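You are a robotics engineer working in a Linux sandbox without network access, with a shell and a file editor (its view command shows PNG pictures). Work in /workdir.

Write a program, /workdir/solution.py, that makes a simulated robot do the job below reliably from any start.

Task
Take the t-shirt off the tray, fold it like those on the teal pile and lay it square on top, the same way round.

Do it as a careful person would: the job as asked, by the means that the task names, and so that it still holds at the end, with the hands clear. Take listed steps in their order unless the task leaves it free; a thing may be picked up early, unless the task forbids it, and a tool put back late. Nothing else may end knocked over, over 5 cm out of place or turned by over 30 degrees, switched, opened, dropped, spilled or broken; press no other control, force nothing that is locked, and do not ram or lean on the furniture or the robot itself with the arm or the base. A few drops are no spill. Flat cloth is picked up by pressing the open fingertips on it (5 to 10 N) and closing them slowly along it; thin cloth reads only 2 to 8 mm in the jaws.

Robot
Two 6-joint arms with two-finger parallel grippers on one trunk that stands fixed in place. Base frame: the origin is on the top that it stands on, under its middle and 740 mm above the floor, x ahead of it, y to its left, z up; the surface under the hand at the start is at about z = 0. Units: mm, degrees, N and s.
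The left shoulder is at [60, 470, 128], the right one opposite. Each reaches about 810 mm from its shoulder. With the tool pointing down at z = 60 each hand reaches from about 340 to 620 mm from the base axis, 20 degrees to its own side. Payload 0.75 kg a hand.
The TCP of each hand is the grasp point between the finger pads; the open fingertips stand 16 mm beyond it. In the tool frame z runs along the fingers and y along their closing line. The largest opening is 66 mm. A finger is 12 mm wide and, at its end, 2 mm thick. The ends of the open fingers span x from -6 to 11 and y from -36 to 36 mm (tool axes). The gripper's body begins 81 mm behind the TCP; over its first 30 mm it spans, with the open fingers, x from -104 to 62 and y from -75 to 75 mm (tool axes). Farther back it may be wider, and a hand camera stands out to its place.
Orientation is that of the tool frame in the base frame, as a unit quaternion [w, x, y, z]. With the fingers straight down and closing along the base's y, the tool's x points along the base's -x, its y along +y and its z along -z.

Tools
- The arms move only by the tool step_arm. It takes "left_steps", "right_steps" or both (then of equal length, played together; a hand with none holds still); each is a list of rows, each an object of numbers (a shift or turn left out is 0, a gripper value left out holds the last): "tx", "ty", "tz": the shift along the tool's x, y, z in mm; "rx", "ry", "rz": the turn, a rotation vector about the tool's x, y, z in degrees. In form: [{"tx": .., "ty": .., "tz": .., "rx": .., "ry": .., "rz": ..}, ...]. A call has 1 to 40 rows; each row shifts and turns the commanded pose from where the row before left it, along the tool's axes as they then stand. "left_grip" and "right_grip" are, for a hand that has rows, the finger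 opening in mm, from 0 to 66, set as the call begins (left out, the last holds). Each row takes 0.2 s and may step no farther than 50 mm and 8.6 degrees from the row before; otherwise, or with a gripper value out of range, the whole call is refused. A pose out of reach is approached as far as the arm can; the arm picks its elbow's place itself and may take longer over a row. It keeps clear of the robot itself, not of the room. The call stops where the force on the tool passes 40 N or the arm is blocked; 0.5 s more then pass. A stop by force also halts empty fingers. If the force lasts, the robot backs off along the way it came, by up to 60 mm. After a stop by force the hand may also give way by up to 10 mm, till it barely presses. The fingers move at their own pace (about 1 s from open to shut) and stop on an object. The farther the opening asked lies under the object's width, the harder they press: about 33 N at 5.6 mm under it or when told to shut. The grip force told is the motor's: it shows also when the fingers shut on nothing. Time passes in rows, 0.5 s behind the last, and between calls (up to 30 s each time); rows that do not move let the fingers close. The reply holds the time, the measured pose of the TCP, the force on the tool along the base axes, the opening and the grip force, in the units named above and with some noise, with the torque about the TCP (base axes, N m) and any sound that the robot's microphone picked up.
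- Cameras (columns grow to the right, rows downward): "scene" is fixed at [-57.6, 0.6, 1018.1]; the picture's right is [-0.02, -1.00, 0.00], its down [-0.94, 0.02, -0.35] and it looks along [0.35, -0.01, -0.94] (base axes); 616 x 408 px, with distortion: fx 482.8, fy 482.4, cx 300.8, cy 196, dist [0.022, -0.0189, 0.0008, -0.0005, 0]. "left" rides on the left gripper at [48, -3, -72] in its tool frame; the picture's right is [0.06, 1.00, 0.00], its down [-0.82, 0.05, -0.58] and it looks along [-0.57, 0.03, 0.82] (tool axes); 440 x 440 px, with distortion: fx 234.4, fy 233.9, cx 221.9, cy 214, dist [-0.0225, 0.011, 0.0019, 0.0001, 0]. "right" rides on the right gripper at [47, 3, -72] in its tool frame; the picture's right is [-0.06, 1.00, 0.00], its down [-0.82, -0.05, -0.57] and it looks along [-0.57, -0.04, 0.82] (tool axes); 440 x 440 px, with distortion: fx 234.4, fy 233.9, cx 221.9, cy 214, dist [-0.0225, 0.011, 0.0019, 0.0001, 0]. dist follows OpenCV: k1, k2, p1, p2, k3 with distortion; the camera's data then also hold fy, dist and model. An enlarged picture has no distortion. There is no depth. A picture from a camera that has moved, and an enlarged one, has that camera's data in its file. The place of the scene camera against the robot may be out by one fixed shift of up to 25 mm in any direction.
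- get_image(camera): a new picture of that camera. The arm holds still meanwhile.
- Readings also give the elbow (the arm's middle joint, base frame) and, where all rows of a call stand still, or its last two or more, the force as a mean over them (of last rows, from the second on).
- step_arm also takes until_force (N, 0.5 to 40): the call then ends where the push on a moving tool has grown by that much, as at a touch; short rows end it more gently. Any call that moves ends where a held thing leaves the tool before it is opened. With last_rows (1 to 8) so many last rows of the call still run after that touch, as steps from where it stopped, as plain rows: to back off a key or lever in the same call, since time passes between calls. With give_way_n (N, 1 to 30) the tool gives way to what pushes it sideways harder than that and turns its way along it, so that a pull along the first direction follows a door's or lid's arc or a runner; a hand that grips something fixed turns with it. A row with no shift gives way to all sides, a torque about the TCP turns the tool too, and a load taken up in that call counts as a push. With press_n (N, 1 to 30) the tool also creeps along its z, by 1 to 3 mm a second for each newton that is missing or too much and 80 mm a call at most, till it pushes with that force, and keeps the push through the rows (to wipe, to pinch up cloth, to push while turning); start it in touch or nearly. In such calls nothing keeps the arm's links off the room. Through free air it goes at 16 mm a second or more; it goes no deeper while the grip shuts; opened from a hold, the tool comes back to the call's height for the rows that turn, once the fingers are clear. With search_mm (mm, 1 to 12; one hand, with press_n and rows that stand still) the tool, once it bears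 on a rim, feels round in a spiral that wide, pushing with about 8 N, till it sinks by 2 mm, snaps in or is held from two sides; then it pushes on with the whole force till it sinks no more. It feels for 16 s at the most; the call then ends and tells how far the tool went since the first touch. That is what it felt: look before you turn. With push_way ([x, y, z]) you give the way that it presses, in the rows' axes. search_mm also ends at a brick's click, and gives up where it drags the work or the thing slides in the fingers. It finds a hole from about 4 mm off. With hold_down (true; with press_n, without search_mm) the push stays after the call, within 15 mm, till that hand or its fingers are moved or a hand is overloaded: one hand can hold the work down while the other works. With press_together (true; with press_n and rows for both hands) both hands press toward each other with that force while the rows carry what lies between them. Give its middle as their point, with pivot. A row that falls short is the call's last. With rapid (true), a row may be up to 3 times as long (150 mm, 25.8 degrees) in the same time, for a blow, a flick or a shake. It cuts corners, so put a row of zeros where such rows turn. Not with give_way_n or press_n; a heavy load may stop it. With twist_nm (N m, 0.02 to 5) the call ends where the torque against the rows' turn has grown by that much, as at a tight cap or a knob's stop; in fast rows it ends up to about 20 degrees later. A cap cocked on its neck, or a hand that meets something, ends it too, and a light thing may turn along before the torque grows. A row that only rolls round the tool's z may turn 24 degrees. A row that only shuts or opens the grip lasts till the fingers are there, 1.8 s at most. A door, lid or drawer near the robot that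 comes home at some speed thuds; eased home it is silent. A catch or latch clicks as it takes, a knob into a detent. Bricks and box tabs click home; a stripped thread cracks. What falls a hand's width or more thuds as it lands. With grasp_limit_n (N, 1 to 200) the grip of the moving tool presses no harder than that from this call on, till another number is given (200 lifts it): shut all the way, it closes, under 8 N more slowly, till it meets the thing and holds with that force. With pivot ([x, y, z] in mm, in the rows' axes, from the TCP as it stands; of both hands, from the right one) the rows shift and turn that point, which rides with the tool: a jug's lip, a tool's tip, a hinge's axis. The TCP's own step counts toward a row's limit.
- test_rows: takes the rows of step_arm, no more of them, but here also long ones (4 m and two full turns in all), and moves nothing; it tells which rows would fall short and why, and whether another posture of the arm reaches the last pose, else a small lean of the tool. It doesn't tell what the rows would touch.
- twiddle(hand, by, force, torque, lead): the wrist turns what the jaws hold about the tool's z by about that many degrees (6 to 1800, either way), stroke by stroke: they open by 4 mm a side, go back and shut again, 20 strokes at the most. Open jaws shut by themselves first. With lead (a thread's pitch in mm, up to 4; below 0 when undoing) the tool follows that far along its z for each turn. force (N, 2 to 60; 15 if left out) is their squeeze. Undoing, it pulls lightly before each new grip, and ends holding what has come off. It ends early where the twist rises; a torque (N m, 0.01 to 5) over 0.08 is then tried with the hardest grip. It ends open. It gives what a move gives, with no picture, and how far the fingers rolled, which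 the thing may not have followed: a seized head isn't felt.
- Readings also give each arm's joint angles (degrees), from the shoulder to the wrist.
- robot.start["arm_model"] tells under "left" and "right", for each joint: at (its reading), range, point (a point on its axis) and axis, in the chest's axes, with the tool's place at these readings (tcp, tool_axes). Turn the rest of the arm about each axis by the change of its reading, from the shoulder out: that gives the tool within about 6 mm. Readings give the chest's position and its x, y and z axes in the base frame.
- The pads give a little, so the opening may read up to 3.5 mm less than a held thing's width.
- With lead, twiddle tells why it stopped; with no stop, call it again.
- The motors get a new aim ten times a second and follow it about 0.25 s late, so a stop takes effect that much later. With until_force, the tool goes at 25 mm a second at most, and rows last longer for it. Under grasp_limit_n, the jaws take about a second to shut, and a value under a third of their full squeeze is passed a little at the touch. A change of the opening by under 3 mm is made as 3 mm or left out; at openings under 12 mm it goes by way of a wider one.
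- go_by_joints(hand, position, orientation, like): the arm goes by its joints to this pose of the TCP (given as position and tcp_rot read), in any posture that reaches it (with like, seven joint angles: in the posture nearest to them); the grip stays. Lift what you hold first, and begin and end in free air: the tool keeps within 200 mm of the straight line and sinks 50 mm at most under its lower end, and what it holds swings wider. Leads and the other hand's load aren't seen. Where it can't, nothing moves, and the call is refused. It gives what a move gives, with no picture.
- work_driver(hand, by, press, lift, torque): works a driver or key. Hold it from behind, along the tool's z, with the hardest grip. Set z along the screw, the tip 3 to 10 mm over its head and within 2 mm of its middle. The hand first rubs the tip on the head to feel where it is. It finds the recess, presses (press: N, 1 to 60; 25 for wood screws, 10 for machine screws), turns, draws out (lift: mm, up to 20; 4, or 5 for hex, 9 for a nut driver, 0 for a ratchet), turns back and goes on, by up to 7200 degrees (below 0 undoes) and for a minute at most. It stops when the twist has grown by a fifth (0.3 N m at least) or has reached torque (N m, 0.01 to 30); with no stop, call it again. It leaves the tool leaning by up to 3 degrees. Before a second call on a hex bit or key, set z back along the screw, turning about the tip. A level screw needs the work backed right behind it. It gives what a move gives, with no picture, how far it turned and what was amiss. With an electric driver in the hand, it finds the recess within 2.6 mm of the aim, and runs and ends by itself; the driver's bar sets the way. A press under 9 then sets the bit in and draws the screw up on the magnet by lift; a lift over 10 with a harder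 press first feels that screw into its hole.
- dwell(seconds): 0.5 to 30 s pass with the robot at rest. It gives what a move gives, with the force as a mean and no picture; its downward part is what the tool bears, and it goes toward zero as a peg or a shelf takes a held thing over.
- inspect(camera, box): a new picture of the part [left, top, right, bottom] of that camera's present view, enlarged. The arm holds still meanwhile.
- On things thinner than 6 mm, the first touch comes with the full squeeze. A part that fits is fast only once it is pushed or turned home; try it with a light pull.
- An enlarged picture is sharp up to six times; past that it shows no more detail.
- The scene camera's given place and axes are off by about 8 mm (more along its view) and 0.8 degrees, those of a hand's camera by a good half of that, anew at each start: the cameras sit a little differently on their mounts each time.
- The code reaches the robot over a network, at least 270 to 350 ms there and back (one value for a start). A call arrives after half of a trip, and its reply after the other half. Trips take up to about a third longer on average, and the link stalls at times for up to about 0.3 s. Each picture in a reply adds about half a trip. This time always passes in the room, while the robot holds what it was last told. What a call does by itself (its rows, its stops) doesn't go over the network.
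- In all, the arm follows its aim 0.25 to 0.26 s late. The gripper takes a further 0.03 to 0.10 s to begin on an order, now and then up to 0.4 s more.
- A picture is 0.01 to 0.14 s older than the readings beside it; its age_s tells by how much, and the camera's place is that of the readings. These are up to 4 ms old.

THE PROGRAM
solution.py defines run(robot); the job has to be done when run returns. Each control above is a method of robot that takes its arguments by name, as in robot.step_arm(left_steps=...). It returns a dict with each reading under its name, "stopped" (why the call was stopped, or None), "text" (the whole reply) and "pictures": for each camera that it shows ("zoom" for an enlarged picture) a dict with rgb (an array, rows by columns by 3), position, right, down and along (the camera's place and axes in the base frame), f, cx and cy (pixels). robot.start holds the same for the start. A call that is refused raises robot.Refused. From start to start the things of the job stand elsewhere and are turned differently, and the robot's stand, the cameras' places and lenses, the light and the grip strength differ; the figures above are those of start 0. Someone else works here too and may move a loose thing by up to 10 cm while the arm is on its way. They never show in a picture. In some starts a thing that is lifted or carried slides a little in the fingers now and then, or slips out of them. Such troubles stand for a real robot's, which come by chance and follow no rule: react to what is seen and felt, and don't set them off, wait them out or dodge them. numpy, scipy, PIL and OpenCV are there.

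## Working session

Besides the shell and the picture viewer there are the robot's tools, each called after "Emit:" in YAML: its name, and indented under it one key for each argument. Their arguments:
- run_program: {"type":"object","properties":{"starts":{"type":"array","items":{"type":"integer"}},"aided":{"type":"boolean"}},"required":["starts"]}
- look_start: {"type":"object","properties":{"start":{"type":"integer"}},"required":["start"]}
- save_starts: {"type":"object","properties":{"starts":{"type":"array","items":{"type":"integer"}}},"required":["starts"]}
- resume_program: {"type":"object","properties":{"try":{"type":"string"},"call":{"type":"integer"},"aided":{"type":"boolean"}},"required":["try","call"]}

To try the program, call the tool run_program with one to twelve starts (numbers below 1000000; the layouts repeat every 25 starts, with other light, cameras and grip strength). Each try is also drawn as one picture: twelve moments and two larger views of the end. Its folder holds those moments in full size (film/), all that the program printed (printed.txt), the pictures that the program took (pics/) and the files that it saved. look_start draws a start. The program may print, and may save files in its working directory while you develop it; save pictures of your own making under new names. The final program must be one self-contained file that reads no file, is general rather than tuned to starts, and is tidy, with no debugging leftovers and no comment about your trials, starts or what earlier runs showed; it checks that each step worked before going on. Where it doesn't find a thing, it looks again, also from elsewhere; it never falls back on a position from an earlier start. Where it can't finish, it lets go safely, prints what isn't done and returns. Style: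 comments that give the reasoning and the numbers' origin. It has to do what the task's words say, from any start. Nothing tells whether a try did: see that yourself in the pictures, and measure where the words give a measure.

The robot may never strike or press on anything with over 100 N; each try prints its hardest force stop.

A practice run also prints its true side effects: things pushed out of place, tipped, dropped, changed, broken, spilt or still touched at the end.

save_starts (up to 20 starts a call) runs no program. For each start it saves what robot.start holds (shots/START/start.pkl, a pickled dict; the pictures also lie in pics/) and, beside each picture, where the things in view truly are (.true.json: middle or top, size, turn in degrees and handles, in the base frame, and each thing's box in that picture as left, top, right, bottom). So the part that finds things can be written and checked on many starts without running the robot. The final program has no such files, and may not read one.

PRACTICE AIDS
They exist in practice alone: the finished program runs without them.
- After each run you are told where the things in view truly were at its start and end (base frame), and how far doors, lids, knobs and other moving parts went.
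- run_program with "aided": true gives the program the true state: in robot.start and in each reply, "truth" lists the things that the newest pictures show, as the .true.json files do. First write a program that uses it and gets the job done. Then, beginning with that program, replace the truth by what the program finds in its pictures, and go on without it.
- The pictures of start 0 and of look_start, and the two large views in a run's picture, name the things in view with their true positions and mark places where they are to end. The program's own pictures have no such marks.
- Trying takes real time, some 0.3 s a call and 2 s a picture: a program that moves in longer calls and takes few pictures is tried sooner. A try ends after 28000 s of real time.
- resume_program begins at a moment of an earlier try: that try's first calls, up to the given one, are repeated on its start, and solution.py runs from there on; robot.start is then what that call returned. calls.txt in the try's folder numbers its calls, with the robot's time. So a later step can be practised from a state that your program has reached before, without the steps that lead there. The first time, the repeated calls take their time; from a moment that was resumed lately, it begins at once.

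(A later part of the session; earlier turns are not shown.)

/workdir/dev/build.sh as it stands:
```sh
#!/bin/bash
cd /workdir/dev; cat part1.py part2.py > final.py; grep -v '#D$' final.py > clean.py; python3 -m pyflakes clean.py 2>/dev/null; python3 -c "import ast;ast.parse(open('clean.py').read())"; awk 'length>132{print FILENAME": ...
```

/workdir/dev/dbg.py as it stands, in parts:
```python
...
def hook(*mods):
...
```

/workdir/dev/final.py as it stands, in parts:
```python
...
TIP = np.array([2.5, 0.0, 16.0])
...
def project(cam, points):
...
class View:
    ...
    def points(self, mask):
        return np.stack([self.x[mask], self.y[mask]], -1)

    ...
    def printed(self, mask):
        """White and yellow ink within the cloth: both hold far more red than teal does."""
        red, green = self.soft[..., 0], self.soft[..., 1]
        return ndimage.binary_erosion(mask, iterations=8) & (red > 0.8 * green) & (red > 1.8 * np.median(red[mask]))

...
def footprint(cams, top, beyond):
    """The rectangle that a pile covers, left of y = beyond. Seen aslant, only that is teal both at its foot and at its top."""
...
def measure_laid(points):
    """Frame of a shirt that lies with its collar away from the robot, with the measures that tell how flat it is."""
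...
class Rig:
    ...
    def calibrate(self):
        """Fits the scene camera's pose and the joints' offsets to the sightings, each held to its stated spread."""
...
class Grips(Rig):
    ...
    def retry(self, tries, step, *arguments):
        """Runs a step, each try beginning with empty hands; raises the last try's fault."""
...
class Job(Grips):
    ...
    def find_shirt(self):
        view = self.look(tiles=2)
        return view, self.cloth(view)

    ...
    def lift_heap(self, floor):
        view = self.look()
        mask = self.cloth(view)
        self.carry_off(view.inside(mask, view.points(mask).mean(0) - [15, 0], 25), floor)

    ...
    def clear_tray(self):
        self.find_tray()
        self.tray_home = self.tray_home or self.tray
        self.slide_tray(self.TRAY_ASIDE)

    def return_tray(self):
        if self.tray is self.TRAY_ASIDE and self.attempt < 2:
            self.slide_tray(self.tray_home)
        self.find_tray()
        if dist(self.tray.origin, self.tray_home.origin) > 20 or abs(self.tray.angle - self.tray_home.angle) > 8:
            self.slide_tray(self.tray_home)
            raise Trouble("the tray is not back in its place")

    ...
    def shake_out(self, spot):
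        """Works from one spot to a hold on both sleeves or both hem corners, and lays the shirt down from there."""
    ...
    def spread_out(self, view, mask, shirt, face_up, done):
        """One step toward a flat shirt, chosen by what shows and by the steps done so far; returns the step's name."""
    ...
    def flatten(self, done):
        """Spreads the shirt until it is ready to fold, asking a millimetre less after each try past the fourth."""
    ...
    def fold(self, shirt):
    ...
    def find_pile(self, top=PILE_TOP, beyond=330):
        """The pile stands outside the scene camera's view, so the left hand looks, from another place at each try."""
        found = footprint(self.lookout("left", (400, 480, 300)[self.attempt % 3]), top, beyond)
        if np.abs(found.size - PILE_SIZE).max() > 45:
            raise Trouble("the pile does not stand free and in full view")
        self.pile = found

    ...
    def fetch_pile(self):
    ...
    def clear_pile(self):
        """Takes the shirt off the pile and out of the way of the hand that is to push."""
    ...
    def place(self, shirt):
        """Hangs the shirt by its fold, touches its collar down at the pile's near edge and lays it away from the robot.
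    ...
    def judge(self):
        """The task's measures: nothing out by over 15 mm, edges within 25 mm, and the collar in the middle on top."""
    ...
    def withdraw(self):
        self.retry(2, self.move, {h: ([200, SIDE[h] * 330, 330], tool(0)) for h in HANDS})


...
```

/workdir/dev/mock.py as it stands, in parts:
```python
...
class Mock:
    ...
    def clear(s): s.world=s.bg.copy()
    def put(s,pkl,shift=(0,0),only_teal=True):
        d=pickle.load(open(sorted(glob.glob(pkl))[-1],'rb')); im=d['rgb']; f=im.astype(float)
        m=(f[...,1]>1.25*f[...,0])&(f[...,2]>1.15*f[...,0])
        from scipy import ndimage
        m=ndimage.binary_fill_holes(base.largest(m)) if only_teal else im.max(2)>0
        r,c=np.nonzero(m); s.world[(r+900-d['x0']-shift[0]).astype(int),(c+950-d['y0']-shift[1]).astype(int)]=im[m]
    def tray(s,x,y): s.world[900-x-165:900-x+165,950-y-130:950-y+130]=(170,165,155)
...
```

```bash
cd /workdir; sed -n 330,650p dev/part2.py
```

```text
        """Spreads the shirt until it is ready to fold, asking a millimetre less after each try past the fourth."""
        for count in range(16):
            if self.now["clock"] > GIVE_UP_AFTER:
                break
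            try:
                view, mask = self.retry(1, self.find_shirt)
                face_up = view.printed(mask).sum() > 500
                note("flatten", done, mask.sum(), "print", view.printed(mask).sum()); show("state", view)  #D
                # A flat shirt covers about 170 000 mm².
                laid = done[-1:] == ["hem"] and mask.sum() > 135000 and not face_up
                shirt = measure_laid(view.points(mask)) if laid else None
                if shirt and ready_to_fold(shirt, max(count - 4, 0)):
                    return shirt
                done.append(self.retry(1, self.spread_out, view, mask, shirt, face_up, done))
            except FAULTS:
                done.append("missed")
        raise Trouble("the shirt would not lie flat")

    # ------------------------------------------------------------ folding
    # Places are (u, w) here: w is the distance from the shirt's middle toward the hand that works.

    def shirt_points(self, shirt):
        view = self.look(ys=(-400, 260))
        show("side", view)  #D
        return shirt.uv(view.points(self.cloth(view)))

    def turn_in(self, hand, shirt, held, end, stretch, wanted):
        """Carries a point of the edge over to the end, then draws it on until the fold is as near the middle as wanted."""
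        s, start = SIDE[hand], tool(shirt.angle + 180)
        # The fingers close across the edge, so that it hinges between them instead of twisting.
        self.approach({hand: (on_table(hand, shirt.xy(held * [1, -s])), start)}, 36)
        self.grasp([hand])
        floor = min(self.tip(hand)[2], 12)

        def arc(share, beyond=0.0, up=0.0):
            # Three quarters as high as a half circle, so that the flap never lifts the body; and higher by the arm's sag.
            u, w = held + (end - held) * (1 - np.cos(np.pi * share)) / 2
            xy = on_table(hand, shirt.xy(u, -s * (w - beyond)))
            sag = np.clip((dist(xy, SHOULDER[hand][:2]) - 450) / 12, 4, 20)
            z = floor + sag + up + 8 + 10 * share + 0.375 * (held[1] - end[1]) * np.sin(np.pi * share)
            return {hand: (at(xy, z), turn([s * np.radians(20 * share), 0, 0]) @ start)}

        self.move(*[arc(share) for share in np.linspace(0, 1, 7)[1:]], step=25)
        self.check([hand])
        beyond = 0
        for _ in range(3):
            view = self.look(ys=(-400, 260), spare=())
            u, w = (shirt.uv(view.points(ndimage.binary_opening(view.teal, iterations=2))) * [1, -s]).T
            excess = w[(u > stretch[0]) & (u < stretch[1])].max() - wanted
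            show("hold", view); note("excess", round(excess), beyond)  #D
            if excess < 3:
                break
            # A fold moves half as far as the edge that is drawn.
            beyond = min(beyond + min(1.8 * excess, 35), end[1] + 60)
            self.move(arc(1, beyond), step=15)
        # The fingers slide off inward: lifted straight up, the one under the flap would open it again.
        self.release([hand], 24)
        self.move(arc(1, beyond + 42, 5), step=15)
        self.park([hand])

    def fold_sleeve(self, hand, shirt):
        """Mirrors the sleeve's tip about a line 4 mm outside the pile's edge; the fold's roundness takes up the rest."""
        deeper = 8 * self.attempt
        uw = self.shirt_points(shirt) * [1, -SIDE[hand]]
        sleeve = uw[(uw[:, 0] > 60) & (uw[:, 0] < 170)]
        held = sleeve[sleeve[:, 1] > sleeve[:, 1].max() - 20 - deeper].mean(0)
        note("sleeve", hand, held)  #D
        if held[1] > PILE_WIDTH / 2 + 10:
            self.turn_in(hand, shirt, held, np.array([held[0] - 5, PILE_WIDTH + 9 - held[1]]), (20, 200), PILE_WIDTH / 2 - 2)

    def fold_corner(self, hand, shirt):
        """Brings the hem's corner nearly to the middle: it springs part way open when the shirt hangs, and must not show."""
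        deeper = 6 * self.attempt
        uw = self.shirt_points(shirt) * [1, -SIDE[hand]]
        outer = uw[(uw[:, 0] > 380) & (uw[:, 1] > 60)]
        corner = outer[np.argmax(outer.sum(1))]
        u = extent(uw, 0, corner[1] - 25)[1] - 15 - deeper
        held = np.array([u, extent(uw, 1, u - 5, 6)[1] - 12 - deeper])
        end = np.array([max(u, extent(uw, 0, 30)[1] - 15) + 3, 14])
        note("corner", hand, held, end)  #D
        if held[1] > PILE_WIDTH / 2 - 20:
            self.turn_in(hand, shirt, held, end, (420, 480), HALF_WIDTH / 2 - 2)

    def halve(self, shirt):
        """Both hands carry the hem, with the turned-in corners, over to the shoulders."""
        deeper = 10 * self.attempt
        uv = self.shirt_points(shirt)
        widths = np.array([np.ptp(extent(uv, 1, u)) for u in (60, 150, 250, 350, 440)])
        note("strip", [extent(uv, 1, u).round().tolist() for u in (60, 150, 250, 350, 440)], widths)  #D
        if self.strict and not (widths[:3].max() > PILE_WIDTH - 25 and widths.max() < PILE_WIDTH + 11 and widths.min() > 140):
            raise Trouble("the sides are not folded straight")
        at_top, hem = extent(uv, 1, 60).mean(), extent(uv, 1, 435)
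        at_hem, half = hem.mean(), max(np.ptp(hem) / 2 - 21, 55)
        across = {h: at_hem - SIDE[h] * half for h in HANDS}
        spots = {h: on_table(h, shirt.xy(extent(uv, 0, v)[1] - 16 - deeper, v)) for h, v in across.items()}
        self.pinch({h: (xy, shirt.angle + 90) for h, xy in spots.items()}, opening=36, tilt=33)
        floor = {h: min(self.tip(h)[2], 12) for h in HANDS}
        # The round fold of four layers takes up 16 mm of the pile's length.
        line = PILE_LENGTH + 16

        def arc(share, beyond=0.0, up=0.0):
            # Taut on the way; spreading again at the touchdown wipes the drooping corners inward.
            wider = np.interp(share, [0, 0.25, 0.6, 0.875, 1], [0, 6, 6, -14, 9])
            leg = {}
            for h in HANDS:
                radius = shirt.uv(spots[h])[0] - line
                xy = shirt.xy(line + radius * np.cos(np.pi * share) - beyond,
                              at_hem + (at_top - at_hem) * share - SIDE[h] * (half + wider))
                z = floor[h] + 10 + up + 22 * share + 0.8 * radius * np.sin(np.pi * share)
                leg[h] = at(xy, z), tool(shirt.angle + SIDE[h] * 90, 33)
            return leg

        self.move(*[arc(share) for share in np.linspace(0, 1, 9)[1:]], step=30)
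        self.release(opening=30)
        self.move(arc(1, 35), arc(1, 40, 60), step=15)
        self.park()

    def find_packet(self):
        left = self.packet.box[:, 1].max() + 8 if self.pile_out else MIDDLE + 200
        view = self.look((180, 620), (MIDDLE - 200, left), z=12)
        mask = solid(view.teal)
        self.packet = view.rectangle(mask)
        show("packet", view, lines=[self.packet.box])  #D
        return view.points(mask)

    def fold(self, shirt):
        for hand in HANDS:
            self.retry(3, self.fold_sleeve, hand, shirt)
            self.retry(3, self.fold_corner, hand, shirt)
        self.retry(3, self.halve, shirt)
        # The sloping shoulders and the neck leave about a tenth of the rectangle empty.
        filled = len(self.find_packet()) / self.packet.size.prod()
        note("packet", self.packet.origin, round(self.packet.angle, 1), self.packet.size, "fill", round(filled, 2))  #D
        if np.abs(self.packet.size - PILE_SIZE).max() > (21 if self.strict else 50) or self.strict and filled < 0.84:
            raise Trouble("the folded shirt is not square")

    # ------------------------------------------------------------ pile

    def find_pile(self, top=PILE_TOP, beyond=330):
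        """The pile stands outside the scene camera's view, so the left hand looks, from another place at each try."""
        found = footprint(self.lookout("left", (400, 480, 300)[self.attempt % 3]), top, beyond)
        if np.abs(found.size - PILE_SIZE).max() > 45:
            raise Trouble("the pile does not stand free and in full view")
        self.pile = found

    def push_pile(self, goal):
        """Both open fingertips push low on the pile's side, so that it can neither turn nor shear."""
        s = np.sign(goal.origin[1] - self.pile.origin[1])
        # The pile goes where the fingertips face; on the way out it trails them by some degrees.
        steer = np.clip(s * (goal.origin[0] - self.pile.origin[0]) / 6, -8, 8)
        rot = tool(s * 90 - steer + (7 if s > 0 else 0), 12)
        start, behind = self.pile.xy(0, -s * (PILE_WIDTH / 2 + 45)), goal.xy(0, -s * (PILE_WIDTH / 2 + 2))
        self.approach({"left": (start, rot)}, 66, hover=170)
        self.touch(["left"], 2, push_way=(self.aim["left"][1].T @ -UP).tolist())
        self.adopt(["left"])
        # Just off the table; and rising where the arm reaches out, since sagging fingertips would dig in.
        z = self.tip("left")[2] + 4
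        self.move({"left": (at(start, z), rot)}, {"left": (at(behind, z if s > 0 else z + 6), rot)}, step=15)
        self.move({"left": (at(behind - [0, s * 30], 30), rot)}, {"left": (at(behind - [0, s * 45], 170), rot)})
        self.park(["left"])
        self.pile = goal

    def fetch_pile(self):
        edge = self.packet.box[:, 1].max()
        self.find_pile(beyond=edge + 8)
        self.pile_home = self.pile_home or self.pile
        self.pile_out = True
        goal = Frame([self.pile_home.origin[0], edge + 25 + PILE_WIDTH / 2], 0)
        self.push_pile(goal)
        view = self.look((100, 540), (edge + 8, edge + 330), PILE_TOP)
        self.pile = footprint(view.cams, PILE_TOP, edge + 8)
        if dist(self.pile.origin, goal.origin) > 40 or np.abs(self.pile.size - PILE_SIZE).max() > 30:
            raise Trouble("the pile has not come along")
        # The logo lies in the half away from the collar.
        note("pile print", find_print(view, self.pile))  #D
        if find_print(view, self.pile)[0][0] + NECK_TO_LOGO < 0:
            raise Trouble("the pile's collars point away from the robot")

    def clear_pile(self):
        """Takes the shirt off the pile and out of the way of the hand that is to push."""
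        for _ in range(4):
            view = self.look()
            uv = self.pile.uv(np.stack([view.x, view.y], -1))
            loose = ndimage.binary_opening(view.teal & np.any(np.abs(uv) > PILE_SIZE / 2 + [30, 20], -1), iterations=3)
            in_the_way = loose & (uv[..., 1] > -PILE_WIDTH / 2 - 70)
            note("clear", loose.sum(), in_the_way.sum()); show("clear", view, mask=loose)  #D
            if loose.sum() > 15000 and in_the_way.sum() < 500:
                return
            if loose.sum() > 8000:
                self.carry_off(view.inside(largest(loose), self.pile.xy(0, -PILE_WIDTH / 2 - 80), 20), 0)
            else:
                self.carry_off(self.pile.origin, PILE_TOP + 15)
        raise Trouble("the shirt does not come off the pile")

    def return_pile(self):
        top = PILE_TOP + 25 * self.stacked
        if self.attempt:
            self.find_pile(top, 60)
        if dist(self.pile.origin, self.pile_home.origin) > 36:
            self.push_pile(self.pile_home)
            self.find_pile(top, 300)
        if dist(self.pile.origin, self.pile_home.origin) > 36:
            raise Trouble("the pile is not back in its place")
        self.pile_out = False

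    def restore_pile(self):
        if self.pile_out:
            if not self.stacked:
                self.retry(2, self.clear_pile)
            self.retry(4, self.return_pile)

    # ------------------------------------------------------------ stacking

    def take_packet(self, shirt, half):
        """Both hands take the fold, where one pinch holds all layers."""
        uv = shirt.uv(self.find_packet())
        middle = extent(uv, 1, extent(uv, 0, 0)[1] - 40).mean()
        across = {h: middle - SIDE[h] * (half - 2) for h in HANDS}
        self.approach({h: (shirt.xy(extent(uv, 0, v)[1] - 12, v), tool(shirt.angle + SIDE[h] * 90, 30))
                       for h, v in across.items()}, 44, hover=90)
        self.grasp(HANDS, 3)

    def view_pile(self, spare=HANDS):
        x, y = self.pile.origin
        view = self.look((x - 200, x + 200), (y - 200, y + 200), PILE_TOP * 1.5, spare=spare)
        show("placed" if spare else "held", view, lines=[self.pile.xy(np.array([[1, 1], [1, -1], [-1, -1], [-1, 1]]) * PILE_SIZE / 2)])  #D
        return view

    def place(self, shirt):
        """Hangs the shirt by its fold, touches its collar down at the pile's near edge and lays it away from the robot.

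        That turns the print up. While the hands still hold, the print tells if it must be hung and laid once more.
        """
        half = 74
        self.retry(2, self.take_packet, shirt, half)
        x, y = (self.tip("left") + self.tip("right"))[:2] / 2
        self.move(pair(x + 15, y, 90, half, 30), pair(x + 70, y, 210, half, 30), pair(x + 70, y, 340, half, 30), step=30)
        self.check()
        # The fingers hold 24 mm inside the fold. The lane ends under them; it aims right of the collar's place,
        # since the right arm sags more and so swings the hanging shirt to the left.
        length = PILE_LENGTH - 24
        lane = Frame(self.pile.xy(length - PILE_LENGTH / 2, 3), self.pile.angle + 2)
        sag = {h: 0.0 for h in HANDS}

        def over(along, height):
            return {h: (at(lane.xy(along - length, SIDE[h] * half), PILE_TOP + height + sag[h]),
                        tool(lane.angle - SIDE[h] * 90, 30 if h == "left" else 38)) for h in HANDS}

        # The hands start 25 mm short of the edge and go forward about as far as they sink, so that nothing drags.
        hanging = -25, length + 45
        way_down = (-25, length - 4), (20, length - 49), (75, length - 94), (140, 68), (length - 25, 36), (length, 25)
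        self.move(over(-25, length + 90), over(*hanging), {"rows": 2}, step=25)
        self.check()
        sag = {h: np.clip(self.tip(h)[2] - self.where(h)[0][2], 0, 30) for h in HANDS}
        for last in (False, False, True):
            self.move(*[over(*point) for point in way_down], step=15)
            self.check()
            miss = find_print(self.view_pile(spare=()), self.pile)[0] - [PILE_NECK - 2, 3]
            note("held", miss, round(lane.angle - self.pile.angle, 1))  #D
            if last or abs(miss[0]) < 16 and abs(miss[1]) < 9:
                break
            self.move(*[over(*point) for point in way_down[-2::-1]], over(*hanging), step=20)
            # A miss along the pile is shared between both ends; one across it is taken out at the collar alone.
            lane = Frame(lane.xy(np.clip(-miss[0] / 2, -6, 6), 0), lane.angle + np.clip(np.degrees(miss[1] / length), -7, 7))
            self.move(over(*hanging), {"rows": 2})
        self.release(opening=34)
        self.stacked = True
        self.move(over(length + 40, 28), over(length + 40, 85), step=15)
        self.park()

    def judge(self):
        """The task's measures: nothing out by over 15 mm, edges within 25 mm, and the collar in the middle on top."""
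        view = self.view_pile()
        neck, slant, spacing = find_print(view, self.pile)
        uv = self.pile.uv(footprint(view.cams, PILE_TOP + 25, 0).outline)
        # Per side, how far the outline passes the pile's. The thick fold at the far end shows 3 mm too far out.
        out = np.r_[uv.max(0) - [3, 0], -uv.min(0)] - np.tile(PILE_SIZE / 2, 2)
        note("judge", "neck", neck, "slant", round(slant, 1), "spacing", round(spacing, 1), out)  #D
        # A crease across the front would bring the lettering nearer to the logo.
        smooth = spacing > LOGO_TO_LETTERS - 6
        if out.max() > 15 or abs(neck[0] - PILE_NECK + 3) > 20 or abs(neck[1]) > 20 or abs(slant) > 9 or not smooth:
            raise Trouble(f"the shirt is not square on the pile (out by {out.max():.0f} mm, turned by {slant:.0f} degrees)")

    def fold_and_stack(self, rounds):
        again = self.attempt > 0
        self.strict = self.attempt < rounds - 1 and self.now["clock"] < LENIENT_AFTER
        if self.stacked and self.now["clock"] > LENIENT_AFTER + 500:
            raise Trouble("no time is left to fold the shirt again")
        self.stacked = False
        self.restore_pile()
        shirt = self.flatten(["hem"] if again else [])
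        self.fold(shirt)
        self.retry(3, self.fetch_pile)
        self.place(shirt)
        self.judge()

    def do_shirt(self):
        self.retry(2, self.calibrate)
        self.retry(3, self.find_pile)
        self.retry(5, self.unload_tray)
        self.retry(3, self.clear_tray)
        self.retry(6, self.fold_and_stack, 6)

    def restore_tray(self):
        if self.tray_home:
            self.retry(4, self.return_tray)

    def withdraw(self):
        self.retry(2, self.move, {h: ([200, SIDE[h] * 330, 330], tool(0)) for h in HANDS})


def run(robot):
    job = Job(robot)
    for step, failure in ((job.do_shirt, "the shirt does not lie neatly folded on the pile"),
                          (job.restore_pile, "the pile is not back in its place"),
                          (job.restore_tray, "the tray is not back in its place"),
                          (job.withdraw, "the hands are not drawn back")):
        try:
            step()
        except FAULTS as fault:
            print(f"Not done: {failure}. ({fault})")
```

```bash
cd /workdir; cat dev/mock.py dev/t6.py dev/dbg.py
```

```text
"""A kinematic stand-in for the robot that shows recorded top views; only for catching programming errors."""
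import sys,pickle,glob,os; sys.path.insert(0,'/workdir/dev')
import numpy as np,cv2
from scipy.spatial.transform import Rotation as R
import base
from base import View,project
class Mock:
    class Refused(Exception): pass
    def __init__(s,start=21):
        s.start=pickle.load(open(f'/workdir/shots/{start}/start.pkl','rb')); s.st=dict(s.start); s.pose={}; s.mount={}
        for h in ('left','right'):
            w,x,y,z=s.start[h+'_tcp_rot']; p,r=np.array(s.start[h+'_position'],float),R.from_quat([x,y,z,w]).as_matrix(); s.pose[h]=[p,r]
            c=s.start['pictures'][h]; s.mount[h]=dict(c,position=r.T@(np.array(c['position'])-p),**{k:r.T@np.array(c[k]) for k in ('right','down','along')})
        rng=np.random.default_rng(0); n=cv2.GaussianBlur(rng.normal(size=(1100,1700)),(0,0),4)*100
        s.bg=np.clip(np.array([170,130,85])*(1+n[...,None]/100),0,255).astype(np.uint8); s.world=s.bg.copy(); s.calls=0
    def clear(s): s.world=s.bg.copy()
    def put(s,pkl,shift=(0,0),only_teal=True):
        d=pickle.load(open(sorted(glob.glob(pkl))[-1],'rb')); im=d['rgb']; f=im.astype(float)
        m=(f[...,1]>1.25*f[...,0])&(f[...,2]>1.15*f[...,0])
        from scipy import ndimage
        m=ndimage.binary_fill_holes(base.largest(m)) if only_teal else im.max(2)>0
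        r,c=np.nonzero(m); s.world[(r+900-d['x0']-shift[0]).astype(int),(c+950-d['y0']-shift[1]).astype(int)]=im[m]
    def tray(s,x,y): s.world[900-x-165:900-x+165,950-y-130:950-y+130]=(170,165,155)
    def render(s,c):
        H,W=c['rgb'].shape[:2]; u,v=np.meshgrid(np.arange(W),np.arange(H)); ray=((u-c['cx'])/c['f'])[...,None]*c['right']+((v-c['cy'])/c['f'])[...,None]*c['down']+c['along']
        p=c['position']+ray*((15-c['position'][2])/np.minimum(ray[...,2],-.01))[...,None]
        c={k:v for k,v in c.items() if k not in('dist','fy')}; c['rgb']=cv2.remap(s.world,(950-p[...,1]).astype('f'),(900-p[...,0]).astype('f'),cv2.INTER_LINEAR,borderMode=cv2.BORDER_REFLECT); return c
    def get_image(s,camera):
        if camera=='scene': c=s.start['pictures']['scene']
        else:
            p,r=s.pose[camera]; m=s.mount[camera]; c=dict(m,position=p+r@m['position'],**{k:r@m[k] for k in ('right','down','along')})
        return dict(pictures={camera:s.render(c)},text='',stopped=None)
    def inspect(s,camera,box):
        c=s.start['pictures']['scene']; k=2
        return dict(pictures={'zoom':s.render(dict(c,f=c['f']*k,cx=(c['cx']-box[0])*k,cy=(c['cy']-box[1])*k,rgb=np.zeros(((box[3]-box[1])*k,(box[2]-box[0])*k,3))))},text='',stopped=None)
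    def step_arm(s,**k):
        import json; json.dumps(k); s.calls+=1; st=dict(s.st,text='',stopped=None,clock=s.calls)
        for h in ('left','right'):
            assert h+'_grip' not in k or h+'_steps' in k
            assert 1<=len(k.get(h+'_steps',[0]))<=40
            for row in k.get(h+'_steps',[]):
                t=np.array([row[a] for a in('tx','ty','tz')]); w=np.array([row[a] for a in('rx','ry','rz')]); assert np.linalg.norm(t)<=50 and np.linalg.norm(w)<=8.6
                p,r=s.pose[h]; s.pose[h]=[p+r@t,r@R.from_rotvec(np.radians(w)).as_matrix()]
            p,r=s.pose[h]; x,y,z,w=R.from_matrix(r).as_quat(); st[h+'_position']=list(p); st[h+'_tcp_rot']=[w,x,y,z]
            if h+'_grip' in k: st[h+'_finger_gap']=max(k[h+'_grip'],3)
        s.st=st; return st
from mock import *
import os; os.chdir('/tmp/mock_start21'); open('log.txt','w')
import job,shape,dbg; from job import *
dbg.hook(base,shape,job)
base.fingertip_pixel=lambda cam,tcp,rot: project(cam,tcp+rot@TIP)
V.update(order=('sleeve','corner'),pull=3,span=5,hem=10,hemw=84,slack=14,top=112,topw=105,bias=4,near=10,half=21,taut=6,line=263,held=24,tries=5,rounds=5,skim=4,**{'from':-25}); Job.peek=lambda *a:0
D='/workdir/runs/024_start21/dbg/'
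m=Mock(int(sys.argv[1])); j=Job(m); j.calibrate(); j.attempt=0
def scene(*p,pile=(10,420)):
    m.clear(); m.put(D+'135_pile.pkl',pile); [m.put(x) for x in p]
scene(D+'025_heap.pkl'); j.find_pile(); j.lift_heap(25)
scene(D+'042_state.pkl'); m.tray(265,-170); j.clear_tray()
def once(done):
    view,mask=j.find_shirt(); fu=printed(view,mask).sum()>500; print(j.spread_out(view,mask,measure_laid(view.points(mask)) if done and not fu else None,fu,done))
scene(D+'042_state.pkl'); once([])
scene('/workdir/runs/025_start21/dbg/082_diag.pkl'); print(j.shake_out(([300,100],0)))
scene('/workdir/runs/024_start7/dbg/080_diag.pkl'); print(j.shake_out(([300,100],0)))
scene(D+'055_diag.pkl'); print(j.shake_out(([300,100],0)))
scene(D+'067_state.pkl'); once([])
scene(D+'078_state.pkl'); once(['hem'])
scene('/workdir/runs/031_start115/dbg/235_state.pkl'); rl=j.release; j.release=lambda *a,**k:(rl(*a,**k),scene(),m.put('/workdir/runs/031_start121/dbg/181_state.pkl',(-70,-130))); once(['hem']); j.release=rl
scene(D+'078_state.pkl')
fs,hv=j.fold_sleeve,j.halve
def a(*x):
    fs(*x)
    if x[0]=='right': scene(); m.put(D+'119_side.pkl',(0,30))
def b(*x): hv(*x); scene(); m.put(D+'128_packet.pkl',(0,30))
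j.fold_sleeve,j.halve=a,b
j.flatten=lambda: measure_laid((lambda v,m:v.points(m))(*j.find_shirt()))
j.strict=False; sh=j.flatten(); j.fold(sh)
pp=j.push_pile
def c(g): pp(g); scene(pile=(10,int(g.origin[1]-162))); m.put(D+'128_packet.pkl',(0,30)) if g.origin[1]<400 else 0
j.push_pile=c
j.fetch_pile(); vp=j.view_pile; j.view_pile=lambda *a:(m.clear(),m.put(D+'147_placed.pkl',(10,30)),vp(*a))[-1]; j.place(sh); m.clear(); m.put(D+'147_placed.pkl',(10,30)); j.retry(1,lambda:None);
try: j.judge()
except Trouble as e: print(e)
co=j.carry_off; j.carry_off=lambda *a:(co(*a),m.put(D+'025_heap.pkl')); j.clear_pile(); j.retry(1,j.return_pile)
m.tray(265,-170); j.return_tray()
"""development hooks: logging, drawings, checkpoints"""
import os,time,pickle,glob,numpy as np,cv2
T0=time.time(); CUR=[None]
np.set_printoptions(precision=1,suppress=True,linewidth=200)
def start_no(): return int(os.getcwd().split('start')[-1].split('_')[0])
def note(*a):
    r=CUR[0]
    with open('log.txt','a') as f: print(f"[{r.n} {r.now['clock']:.0f}s {time.time()-T0:.0f}r]" if r else '',*a,file=f)
def show(name,view,*marks,lines=(),mask=None):
    os.makedirs('dbg',exist_ok=True); r=CUR[0]; stem=f'dbg/{r.n:03d}_{name}'
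    im=view.rgb*(110/max(np.median(view.rgb[view.seen]),1e-3)); im=np.clip(im,0,255).astype(np.uint8).copy()
    pickle.dump(dict(rgb=np.clip(view.rgb*(1 if view.rgb.max()>20 else 100),0,255).astype(np.uint8),x0=view.x0,y0=view.y0,truth=r.truth,tips={h:r.tip(h) for h in r.goal},scale=1 if view.rgb.max()>20 else 100),open(stem+'.pkl','wb'))
    P=lambda p:tuple(int(v) for v in view.px(np.asarray(p,float)[:2]))
    for a in range(-100,700,100):
        for b in range(-600,900,100): cv2.drawMarker(im,P([a,b]),(255,255,255) if b else (0,0,0),0,6)
    if mask is not None: cv2.drawContours(im,cv2.findContours(mask.astype(np.uint8),cv2.RETR_EXTERNAL,1)[0],-1,(255,0,255),1)
    for l in lines: cv2.polylines(im,[np.int32(view.px(np.asarray(l)[:,:2]).round())],True,(255,255,0),1)
    for m in marks: cv2.circle(im,P(m),7,(255,0,0),2)
    for t in r.truth or []:
        if t['name']=='teal t-shirt':
            for s,p in zip('HHSSN',t['own_corners']+[t['neck']]):
                if p[2]<70: cv2.putText(im,s,(P(p)[0]-6,P(p)[1]+6),0,.6,(255,255,255),2)
    cv2.imwrite(stem+'.png',im[:,:,::-1])
def hook(*mods):
    for m in mods: m.note=note; m.show=show
    Rig=mods[0].Rig; old=Rig.call; init=Rig.__init__
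    def __init__(s,robot):
        s.n=0; s.truth=robot.start.get('truth'); CUR[0]=s; init(s,robot)
    def call(s,name,**k):
        r=old(s,name,**k); s.n+=1
        if r.get('truth'): s.truth=r['truth']
        if name=='step_arm':
            x=[l for l in r['text'].split('\n') if not l.startswith(('left_','right_','chest','clock')) and 'joints allow' not in l]
            note('  ',*[f"{h[0]} {s.where(h)[0]} F{np.array(r[h+'_contact_force'])} g{r[h+'_finger_gap']}/{r[h+'_finger_force']:.0f}" for h in ('left','right') if h+'_steps' in k],*x)
        return r
    Rig.__init__=__init__; Rig.call=call
def save(s,name):
    d={k:v for k,v in s.__dict__.items() if k!='robot'}; pickle.dump(d,open(f'st_{s.n}.pkl','wb')); note('CK',name,'call',s.n,truth(s))
def restore(cls,robot,path):
    s=cls.__new__(cls); s.__dict__.update(pickle.load(open(path,'rb'))); s.robot=robot; CUR[0]=s
    if 'left_position' in robot.start: s.now=robot.start
    return s
def truth(s):
    t=[t for t in s.truth or [] if t['name']=='teal t-shirt']
    return str({k:t[0].get(k) for k in ('own_corners','neck','lies_open','top_z')}).replace('.0','') if t else ''
```

```bash
cd /workdir/dev; cat > t10.py <<'EOF'
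from mock import *
import os; os.makedirs('/tmp/mock_start21',exist_ok=True); os.chdir('/tmp/mock_start21'); open('log.txt','w')
import final,dbg; from final import *
dbg.hook(final)
final.fingertip_pixel=lambda cam,tcp,rot: project(cam,tcp+rot@TIP)
D='/workdir/runs/024_start21/dbg/'
m=Mock(int(sys.argv[1])); j=Job(m); j.calibrate(); j.attempt=0
def scene(*p,pile=(10,420)):
    m.clear(); m.put(D+'135_pile.pkl',pile); [m.put(x) for x in p]
scene(D+'025_heap.pkl'); j.find_pile(); j.lift_heap(25)
scene(D+'042_state.pkl'); m.tray(265,-170); j.clear_tray()
def once(done):
    view,mask=j.find_shirt(); fu=view.printed(mask).sum()>500; print(j.spread_out(view,mask,measure_laid(view.points(mask)) if done and not fu else None,fu,done))
scene(D+'042_state.pkl'); once([])
scene('/workdir/runs/025_start21/dbg/082_diag.pkl'); print(j.shake_out(([300,100],0)))
scene('/workdir/runs/024_start7/dbg/080_diag.pkl'); print(j.shake_out(([300,100],0)))
scene(D+'055_diag.pkl'); print(j.shake_out(([300,100],0)))
scene(D+'067_state.pkl'); once([])
scene(D+'078_state.pkl'); once(['hem'])
scene('/workdir/runs/031_start115/dbg/235_state.pkl'); rl=j.release; j.release=lambda *a,**k:(rl(*a,**k),scene(),m.put('/workdir/runs/031_start121/dbg/181_state.pkl',(-70,-130))); once(['hem']); j.release=rl
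scene(D+'078_state.pkl')
try: print('flatten', j.flatten(['hem']))
except Trouble as e: print('flatten:',e)
fs,hv=j.fold_sleeve,j.halve
def a(*x):
    fs(*x)
    if x[0]=='right': scene(); m.put(D+'119_side.pkl',(0,30))
def b(*x): hv(*x); scene(); m.put(D+'128_packet.pkl',(0,30))
j.fold_sleeve,j.halve=a,b
j.strict=False; sh=measure_laid((lambda v,m:v.points(m))(*j.find_shirt())); j.fold(sh)
pp=j.push_pile
def c(g): pp(g); scene(pile=(10,int(g.origin[1]-162))); m.put(D+'128_packet.pkl',(0,30)) if g.origin[1]<400 else 0
j.push_pile=c
j.attempt=0
j.fetch_pile(); vp=j.view_pile; j.view_pile=lambda *a,**k:(m.clear(),m.put(D+'147_placed.pkl',(10,30)),vp(*a,**k))[-1]; j.place(sh); m.clear(); m.put(D+'147_placed.pkl',(10,30)); j.retry(1,lambda:None);
try: j.judge()
except Trouble as e: print(e)
co=j.carry_off; j.carry_off=lambda *a:(co(*a),m.put(D+'025_heap.pkl')); j.clear_pile(); j.retry(1,j.return_pile)
m.tray(265,-170); j.return_tray(); j.withdraw(); print('done',m.calls)
EOF
./build.sh; time python3 t10.py 21; grep -v '^\[[0-9 sr]*\]    ' /tmp/mock_start21/log.txt | cut -c1-200
```

```text
1311 clean.py
sleeves
shaken
hem
sleeves
hem
sleeves
sleeves
flatten <final.Frame object at 0x7f31dfb8dbe0>
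[26 14s 1r] calibration [0. 0. 0. 0. 0. 0. 0. 0. 0. 0. 0. 0.]
[34 18s 4r] footprint [309.1 586. ] 0.7 [219.1 202.1]
[42 24s 5r] tray [ 264.  -169.5] 0.0 [330. 259.]
[49 29s 5r] hem fit 0.35 81
[60 38s 6r] grip? 0.35 False
[60 38s 6r] grip? sleeve 0.52
[60 38s 6r] grip? sleeve 0.5
[60 38s 6r] diag right sleeves
[79 55s 7r] grip? 0.53 True
[79 55s 7r] grip? sleeve 0.86
[79 55s 7r] diag right diagonal
[86 61s 8r] grip? 0.53 True
[86 61s 8r] grip? sleeve 0.86
[86 61s 8r] diag right diagonal
[93 67s 8r] grip? 0.53 True
[93 67s 8r] grip? sleeve 0.86
[93 67s 8r] diag right diagonal
[110 82s 9r] grip? 0.59 True
[110 82s 9r] grip? sleeve 0.79
[110 82s 9r] grip? sleeve 0.72
[110 82s 9r] diag right hem
[131 101s 11r] grip? 0.38 False
[131 101s 11r] grip? sleeve 0.81
[131 101s 11r] diag left sleeves
[141 109s 12r] hem fit 0.92 -175
[151 117s 12r] laid [561.8 -47.5] -179.8 [491.2 487.8 480.4] 351 224 0
[160 124s 13r] hem fit 0.72 181
[171 133s 14r] grip? 0.72 True
[171 133s 14r] grip? sleeve 0.71
[171 133s 14r] grip? sleeve 0.68
[171 133s 14r] diag right sleeves
[181 141s 14r] flatten ['hem'] 169716 print 0
[181 141s 15r] laid [561.8 -47.5] -179.8 [491.2 487.8 480.4] 351 224 0
[183 141s 15r] laid [561.8 -47.5] -179.8 [491.2 487.8 480.4] 351 224 0
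[184 141s 15r] sleeve left [ 95.7 211.4]
[189 145s 15r] excess 118 0
[191 146s 15r] excess 118 35
[193 147s 15r] excess 118 70
[198 151s 16r] corner left [475.2 166.6] [478.6  14. ]
[203 155s 16r] excess 93 0
[205 156s 16r] excess 93 35
[207 157s 16r] excess 93 70
[212 161s 16r] sleeve right [ 98.9 220. ]
[217 165s 16r] excess 127 0
[219 166s 17r] excess 127 35
[221 167s 17r] excess 127 63.95395252354686
[226 171s 17r] corner right [472.9  39.5] [475.9  14. ]
[227 171s 17r] strip [[-70.0, 115.0], [-86.0, 102.0], [-106.0, 94.0], [-119.0, 82.0], [-117.0, 58.0]] [185.1 188.1 200.1 201.1 175.1]
[235 178s 18r] packet [413.4 -50.9] -2.8 [248.4 207.9] fill 0.87
[243 182s 21r] footprint [309.1 585.9] 0.7 [219.1 202.1]
[249 187s 21r] footprint [309.7 187.7] 1.1 [223.8 204.7]Traceback (most recent call last):
  File "/workdir/dev/t10.py", line 35, in <module>
    j.fetch_pile(); vp=j.view_pile; j.view_pile=lambda *a,**k:(m.clear(),m.put(D+'147_placed.pkl',(10,30)),vp(*a,**k))[-1]; j.place(sh); m.clear(); m.put(D+'147_placed.pkl',(10,30)); j.retry(1,lambda:None);
    ~~~~~~~~~~~~^^
  File "/workdir/dev/final.py", line 1191, in fetch_pile
    note("pile print", find_print(view, self.pile))  #D
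                       ~~~~~~~~~~^^^^^^^^^^^^^^^^^
  File "/workdir/dev/final.py", line 371, in find_print
    raise Trouble("the print does not show")
final.Trouble: the print does not show

real	0m21.611s
user	0m22.671s
sys	0m0.711s
```

```bash
cd /workdir; ls runs/036_start148/dbg | head -80 | tr '\n' ' '; cat dev/crop.py; cat dev/pick.py; python3 - <<'EOF'
import glob,cv2,numpy as np
fs=sorted(glob.glob('/workdir/runs/036_start1*/dbg/*footprint.png'))
print(len(fs))
ims=[cv2.imread(f) for f in fs[:12]]
H=max(i.shape[0] for i in ims);W=max(i.shape[1] for i in ims)
ims=[cv2.resize(cv2.copyMakeBorder(i,0,H-i.shape[0],0,W-i.shape[1],0),None,fx=.6,fy=.6) for i in ims]
cv2.imwrite('v.png',np.vstack([np.hstack(ims[i:i+4]) for i in (0,4,8)]))
print(fs[:12])
EOF
```

```text
034_footprint.pkl 034_footprint.png 035_heap.pkl 035_heap.png 044_tray.pkl 044_tray.png 045_tray.pkl 045_tray.png 052_state.pkl 052_state.png 057_line.pkl 057_line.png 063_diag.pkl 063_diag.png 073_state.pkl 073_state.png 084_state.pkl 084_state.png 085_side.pkl 085_side.png 090_hold.pkl 090_hold.png 092_hold.pkl 092_hold.png 096_side.pkl 096_side.png 101_hold.pkl 101_hold.png 103_hold.pkl 103_hold.png 107_side.pkl 107_side.png 112_hold.pkl 112_hold.png 116_side.pkl 116_side.png 121_hold.pkl 121_hold.png 125_side.pkl 125_side.png 126_side.pkl 126_side.png 135_packet.pkl 135_packet.png 143_footprint.pkl 143_footprint.png 150_footprint.pkl 150_footprint.png 151_packet.pkl 151_packet.png 156_lifted.jpg 158_across.jpg 160_low.jpg 162_held.pkl 162_held.png 166_held.pkl 166_held.png 170_footprint.pkl 170_footprint.png 170_placed.pkl 170_placed.png 183_footprint.pkl 183_footprint.png import sys,glob,cv2,numpy as np,os,pickle
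# crop.py runs patterns height x0 x1 y0 y1
H=int(sys.argv[3]); x0,x1,y0,y1=map(int,sys.argv[4:8]); ims=[]
for r in sys.argv[1].split(','):
  for run in sorted(glob.glob(f'/workdir/runs/{r}*' if '_' not in r else f'/workdir/runs/{r}')):
    for f in sorted(set(f for p in sys.argv[2].split(',') for f in glob.glob(f'{run}/dbg/{p}.png'))):
        d=pickle.load(open(f[:-3]+'pkl','rb')); im=cv2.imread(f)
        im=cv2.warpAffine(im,np.float32([[1,0,y1-d['y0']],[0,1,x1-d['x0']]]),(y1-y0,x1-x0))
        im=cv2.resize(im,(int(im.shape[1]*H/im.shape[0]),H),interpolation=cv2.INTER_AREA); im=cv2.convertScaleAbs(im,alpha=1.45)
        cv2.putText(im,f.split('start')[1].split('/')[0]+':'+os.path.basename(f)[:-4],(2,14),0,.5,(0,0,255),2); ims.append(im)
n=max(1,min(len(ims),1850//ims[0].shape[1])); ims+=[ims[0]*0]*(-len(ims)%n)
cv2.imwrite('/workdir/v.png',np.vstack([np.hstack(ims[i:i+n]) for i in range(0,len(ims),n)]))
# pick.py height x0 x1 y0 y1 cols run:call ...
import sys,glob,cv2,numpy as np,os,pickle
H,x0,x1,y0,y1,n=map(int,sys.argv[1:7]); ims=[]
for a in sys.argv[7:]:
    r,*cs=a.split(':')
    for c in cs:
        f=sorted(glob.glob(f'/workdir/runs/{r}/dbg/{int(c):03d}_*.png'))[0]
        d=pickle.load(open(f[:-3]+'pkl','rb')); im=cv2.imread(f)
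        im=cv2.warpAffine(im,np.float32([[1,0,y1-d['y0']],[0,1,x1-d['x0']]]),(y1-y0,x1-x0))
        im=cv2.resize(im,(int(im.shape[1]*H/im.shape[0]),H),interpolation=cv2.INTER_AREA); im=cv2.convertScaleAbs(im,alpha=1.5)
        cv2.putText(im,r.split('start')[1]+':'+os.path.basename(f)[:-4],(2,14),0,.5,(0,0,255),2); ims.append(im)
ims+=[ims[0]*0]*(-len(ims)%n)
cv2.imwrite('/workdir/v.png',np.vstack([np.hstack(ims[i:i+n]) for i in range(0,len(ims),n)]))
49
['/workdir/runs/036_start148/dbg/034_footprint.png', '/workdir/runs/036_start148/dbg/143_footprint.png', '/workdir/runs/036_start148/dbg/150_footprint.png', '/workdir/runs/036_start148/dbg/170_footprint.png', '/workdir/runs/036_start148/dbg/183_footprint.png', '/workdir/runs/036_start149/dbg/034_footprint.png', '/workdir/runs/036_start149/dbg/159_footprint.png', '/workdir/runs/036_start149/dbg/166_footprint.png', '/workdir/runs/036_start149/dbg/182_footprint.png', '/workdir/runs/036_start149/dbg/196_footprint.png', '/workdir/runs/036_start150/dbg/034_footprint.png', '/workdir/runs/036_start151/dbg/034_footprint.png']
```

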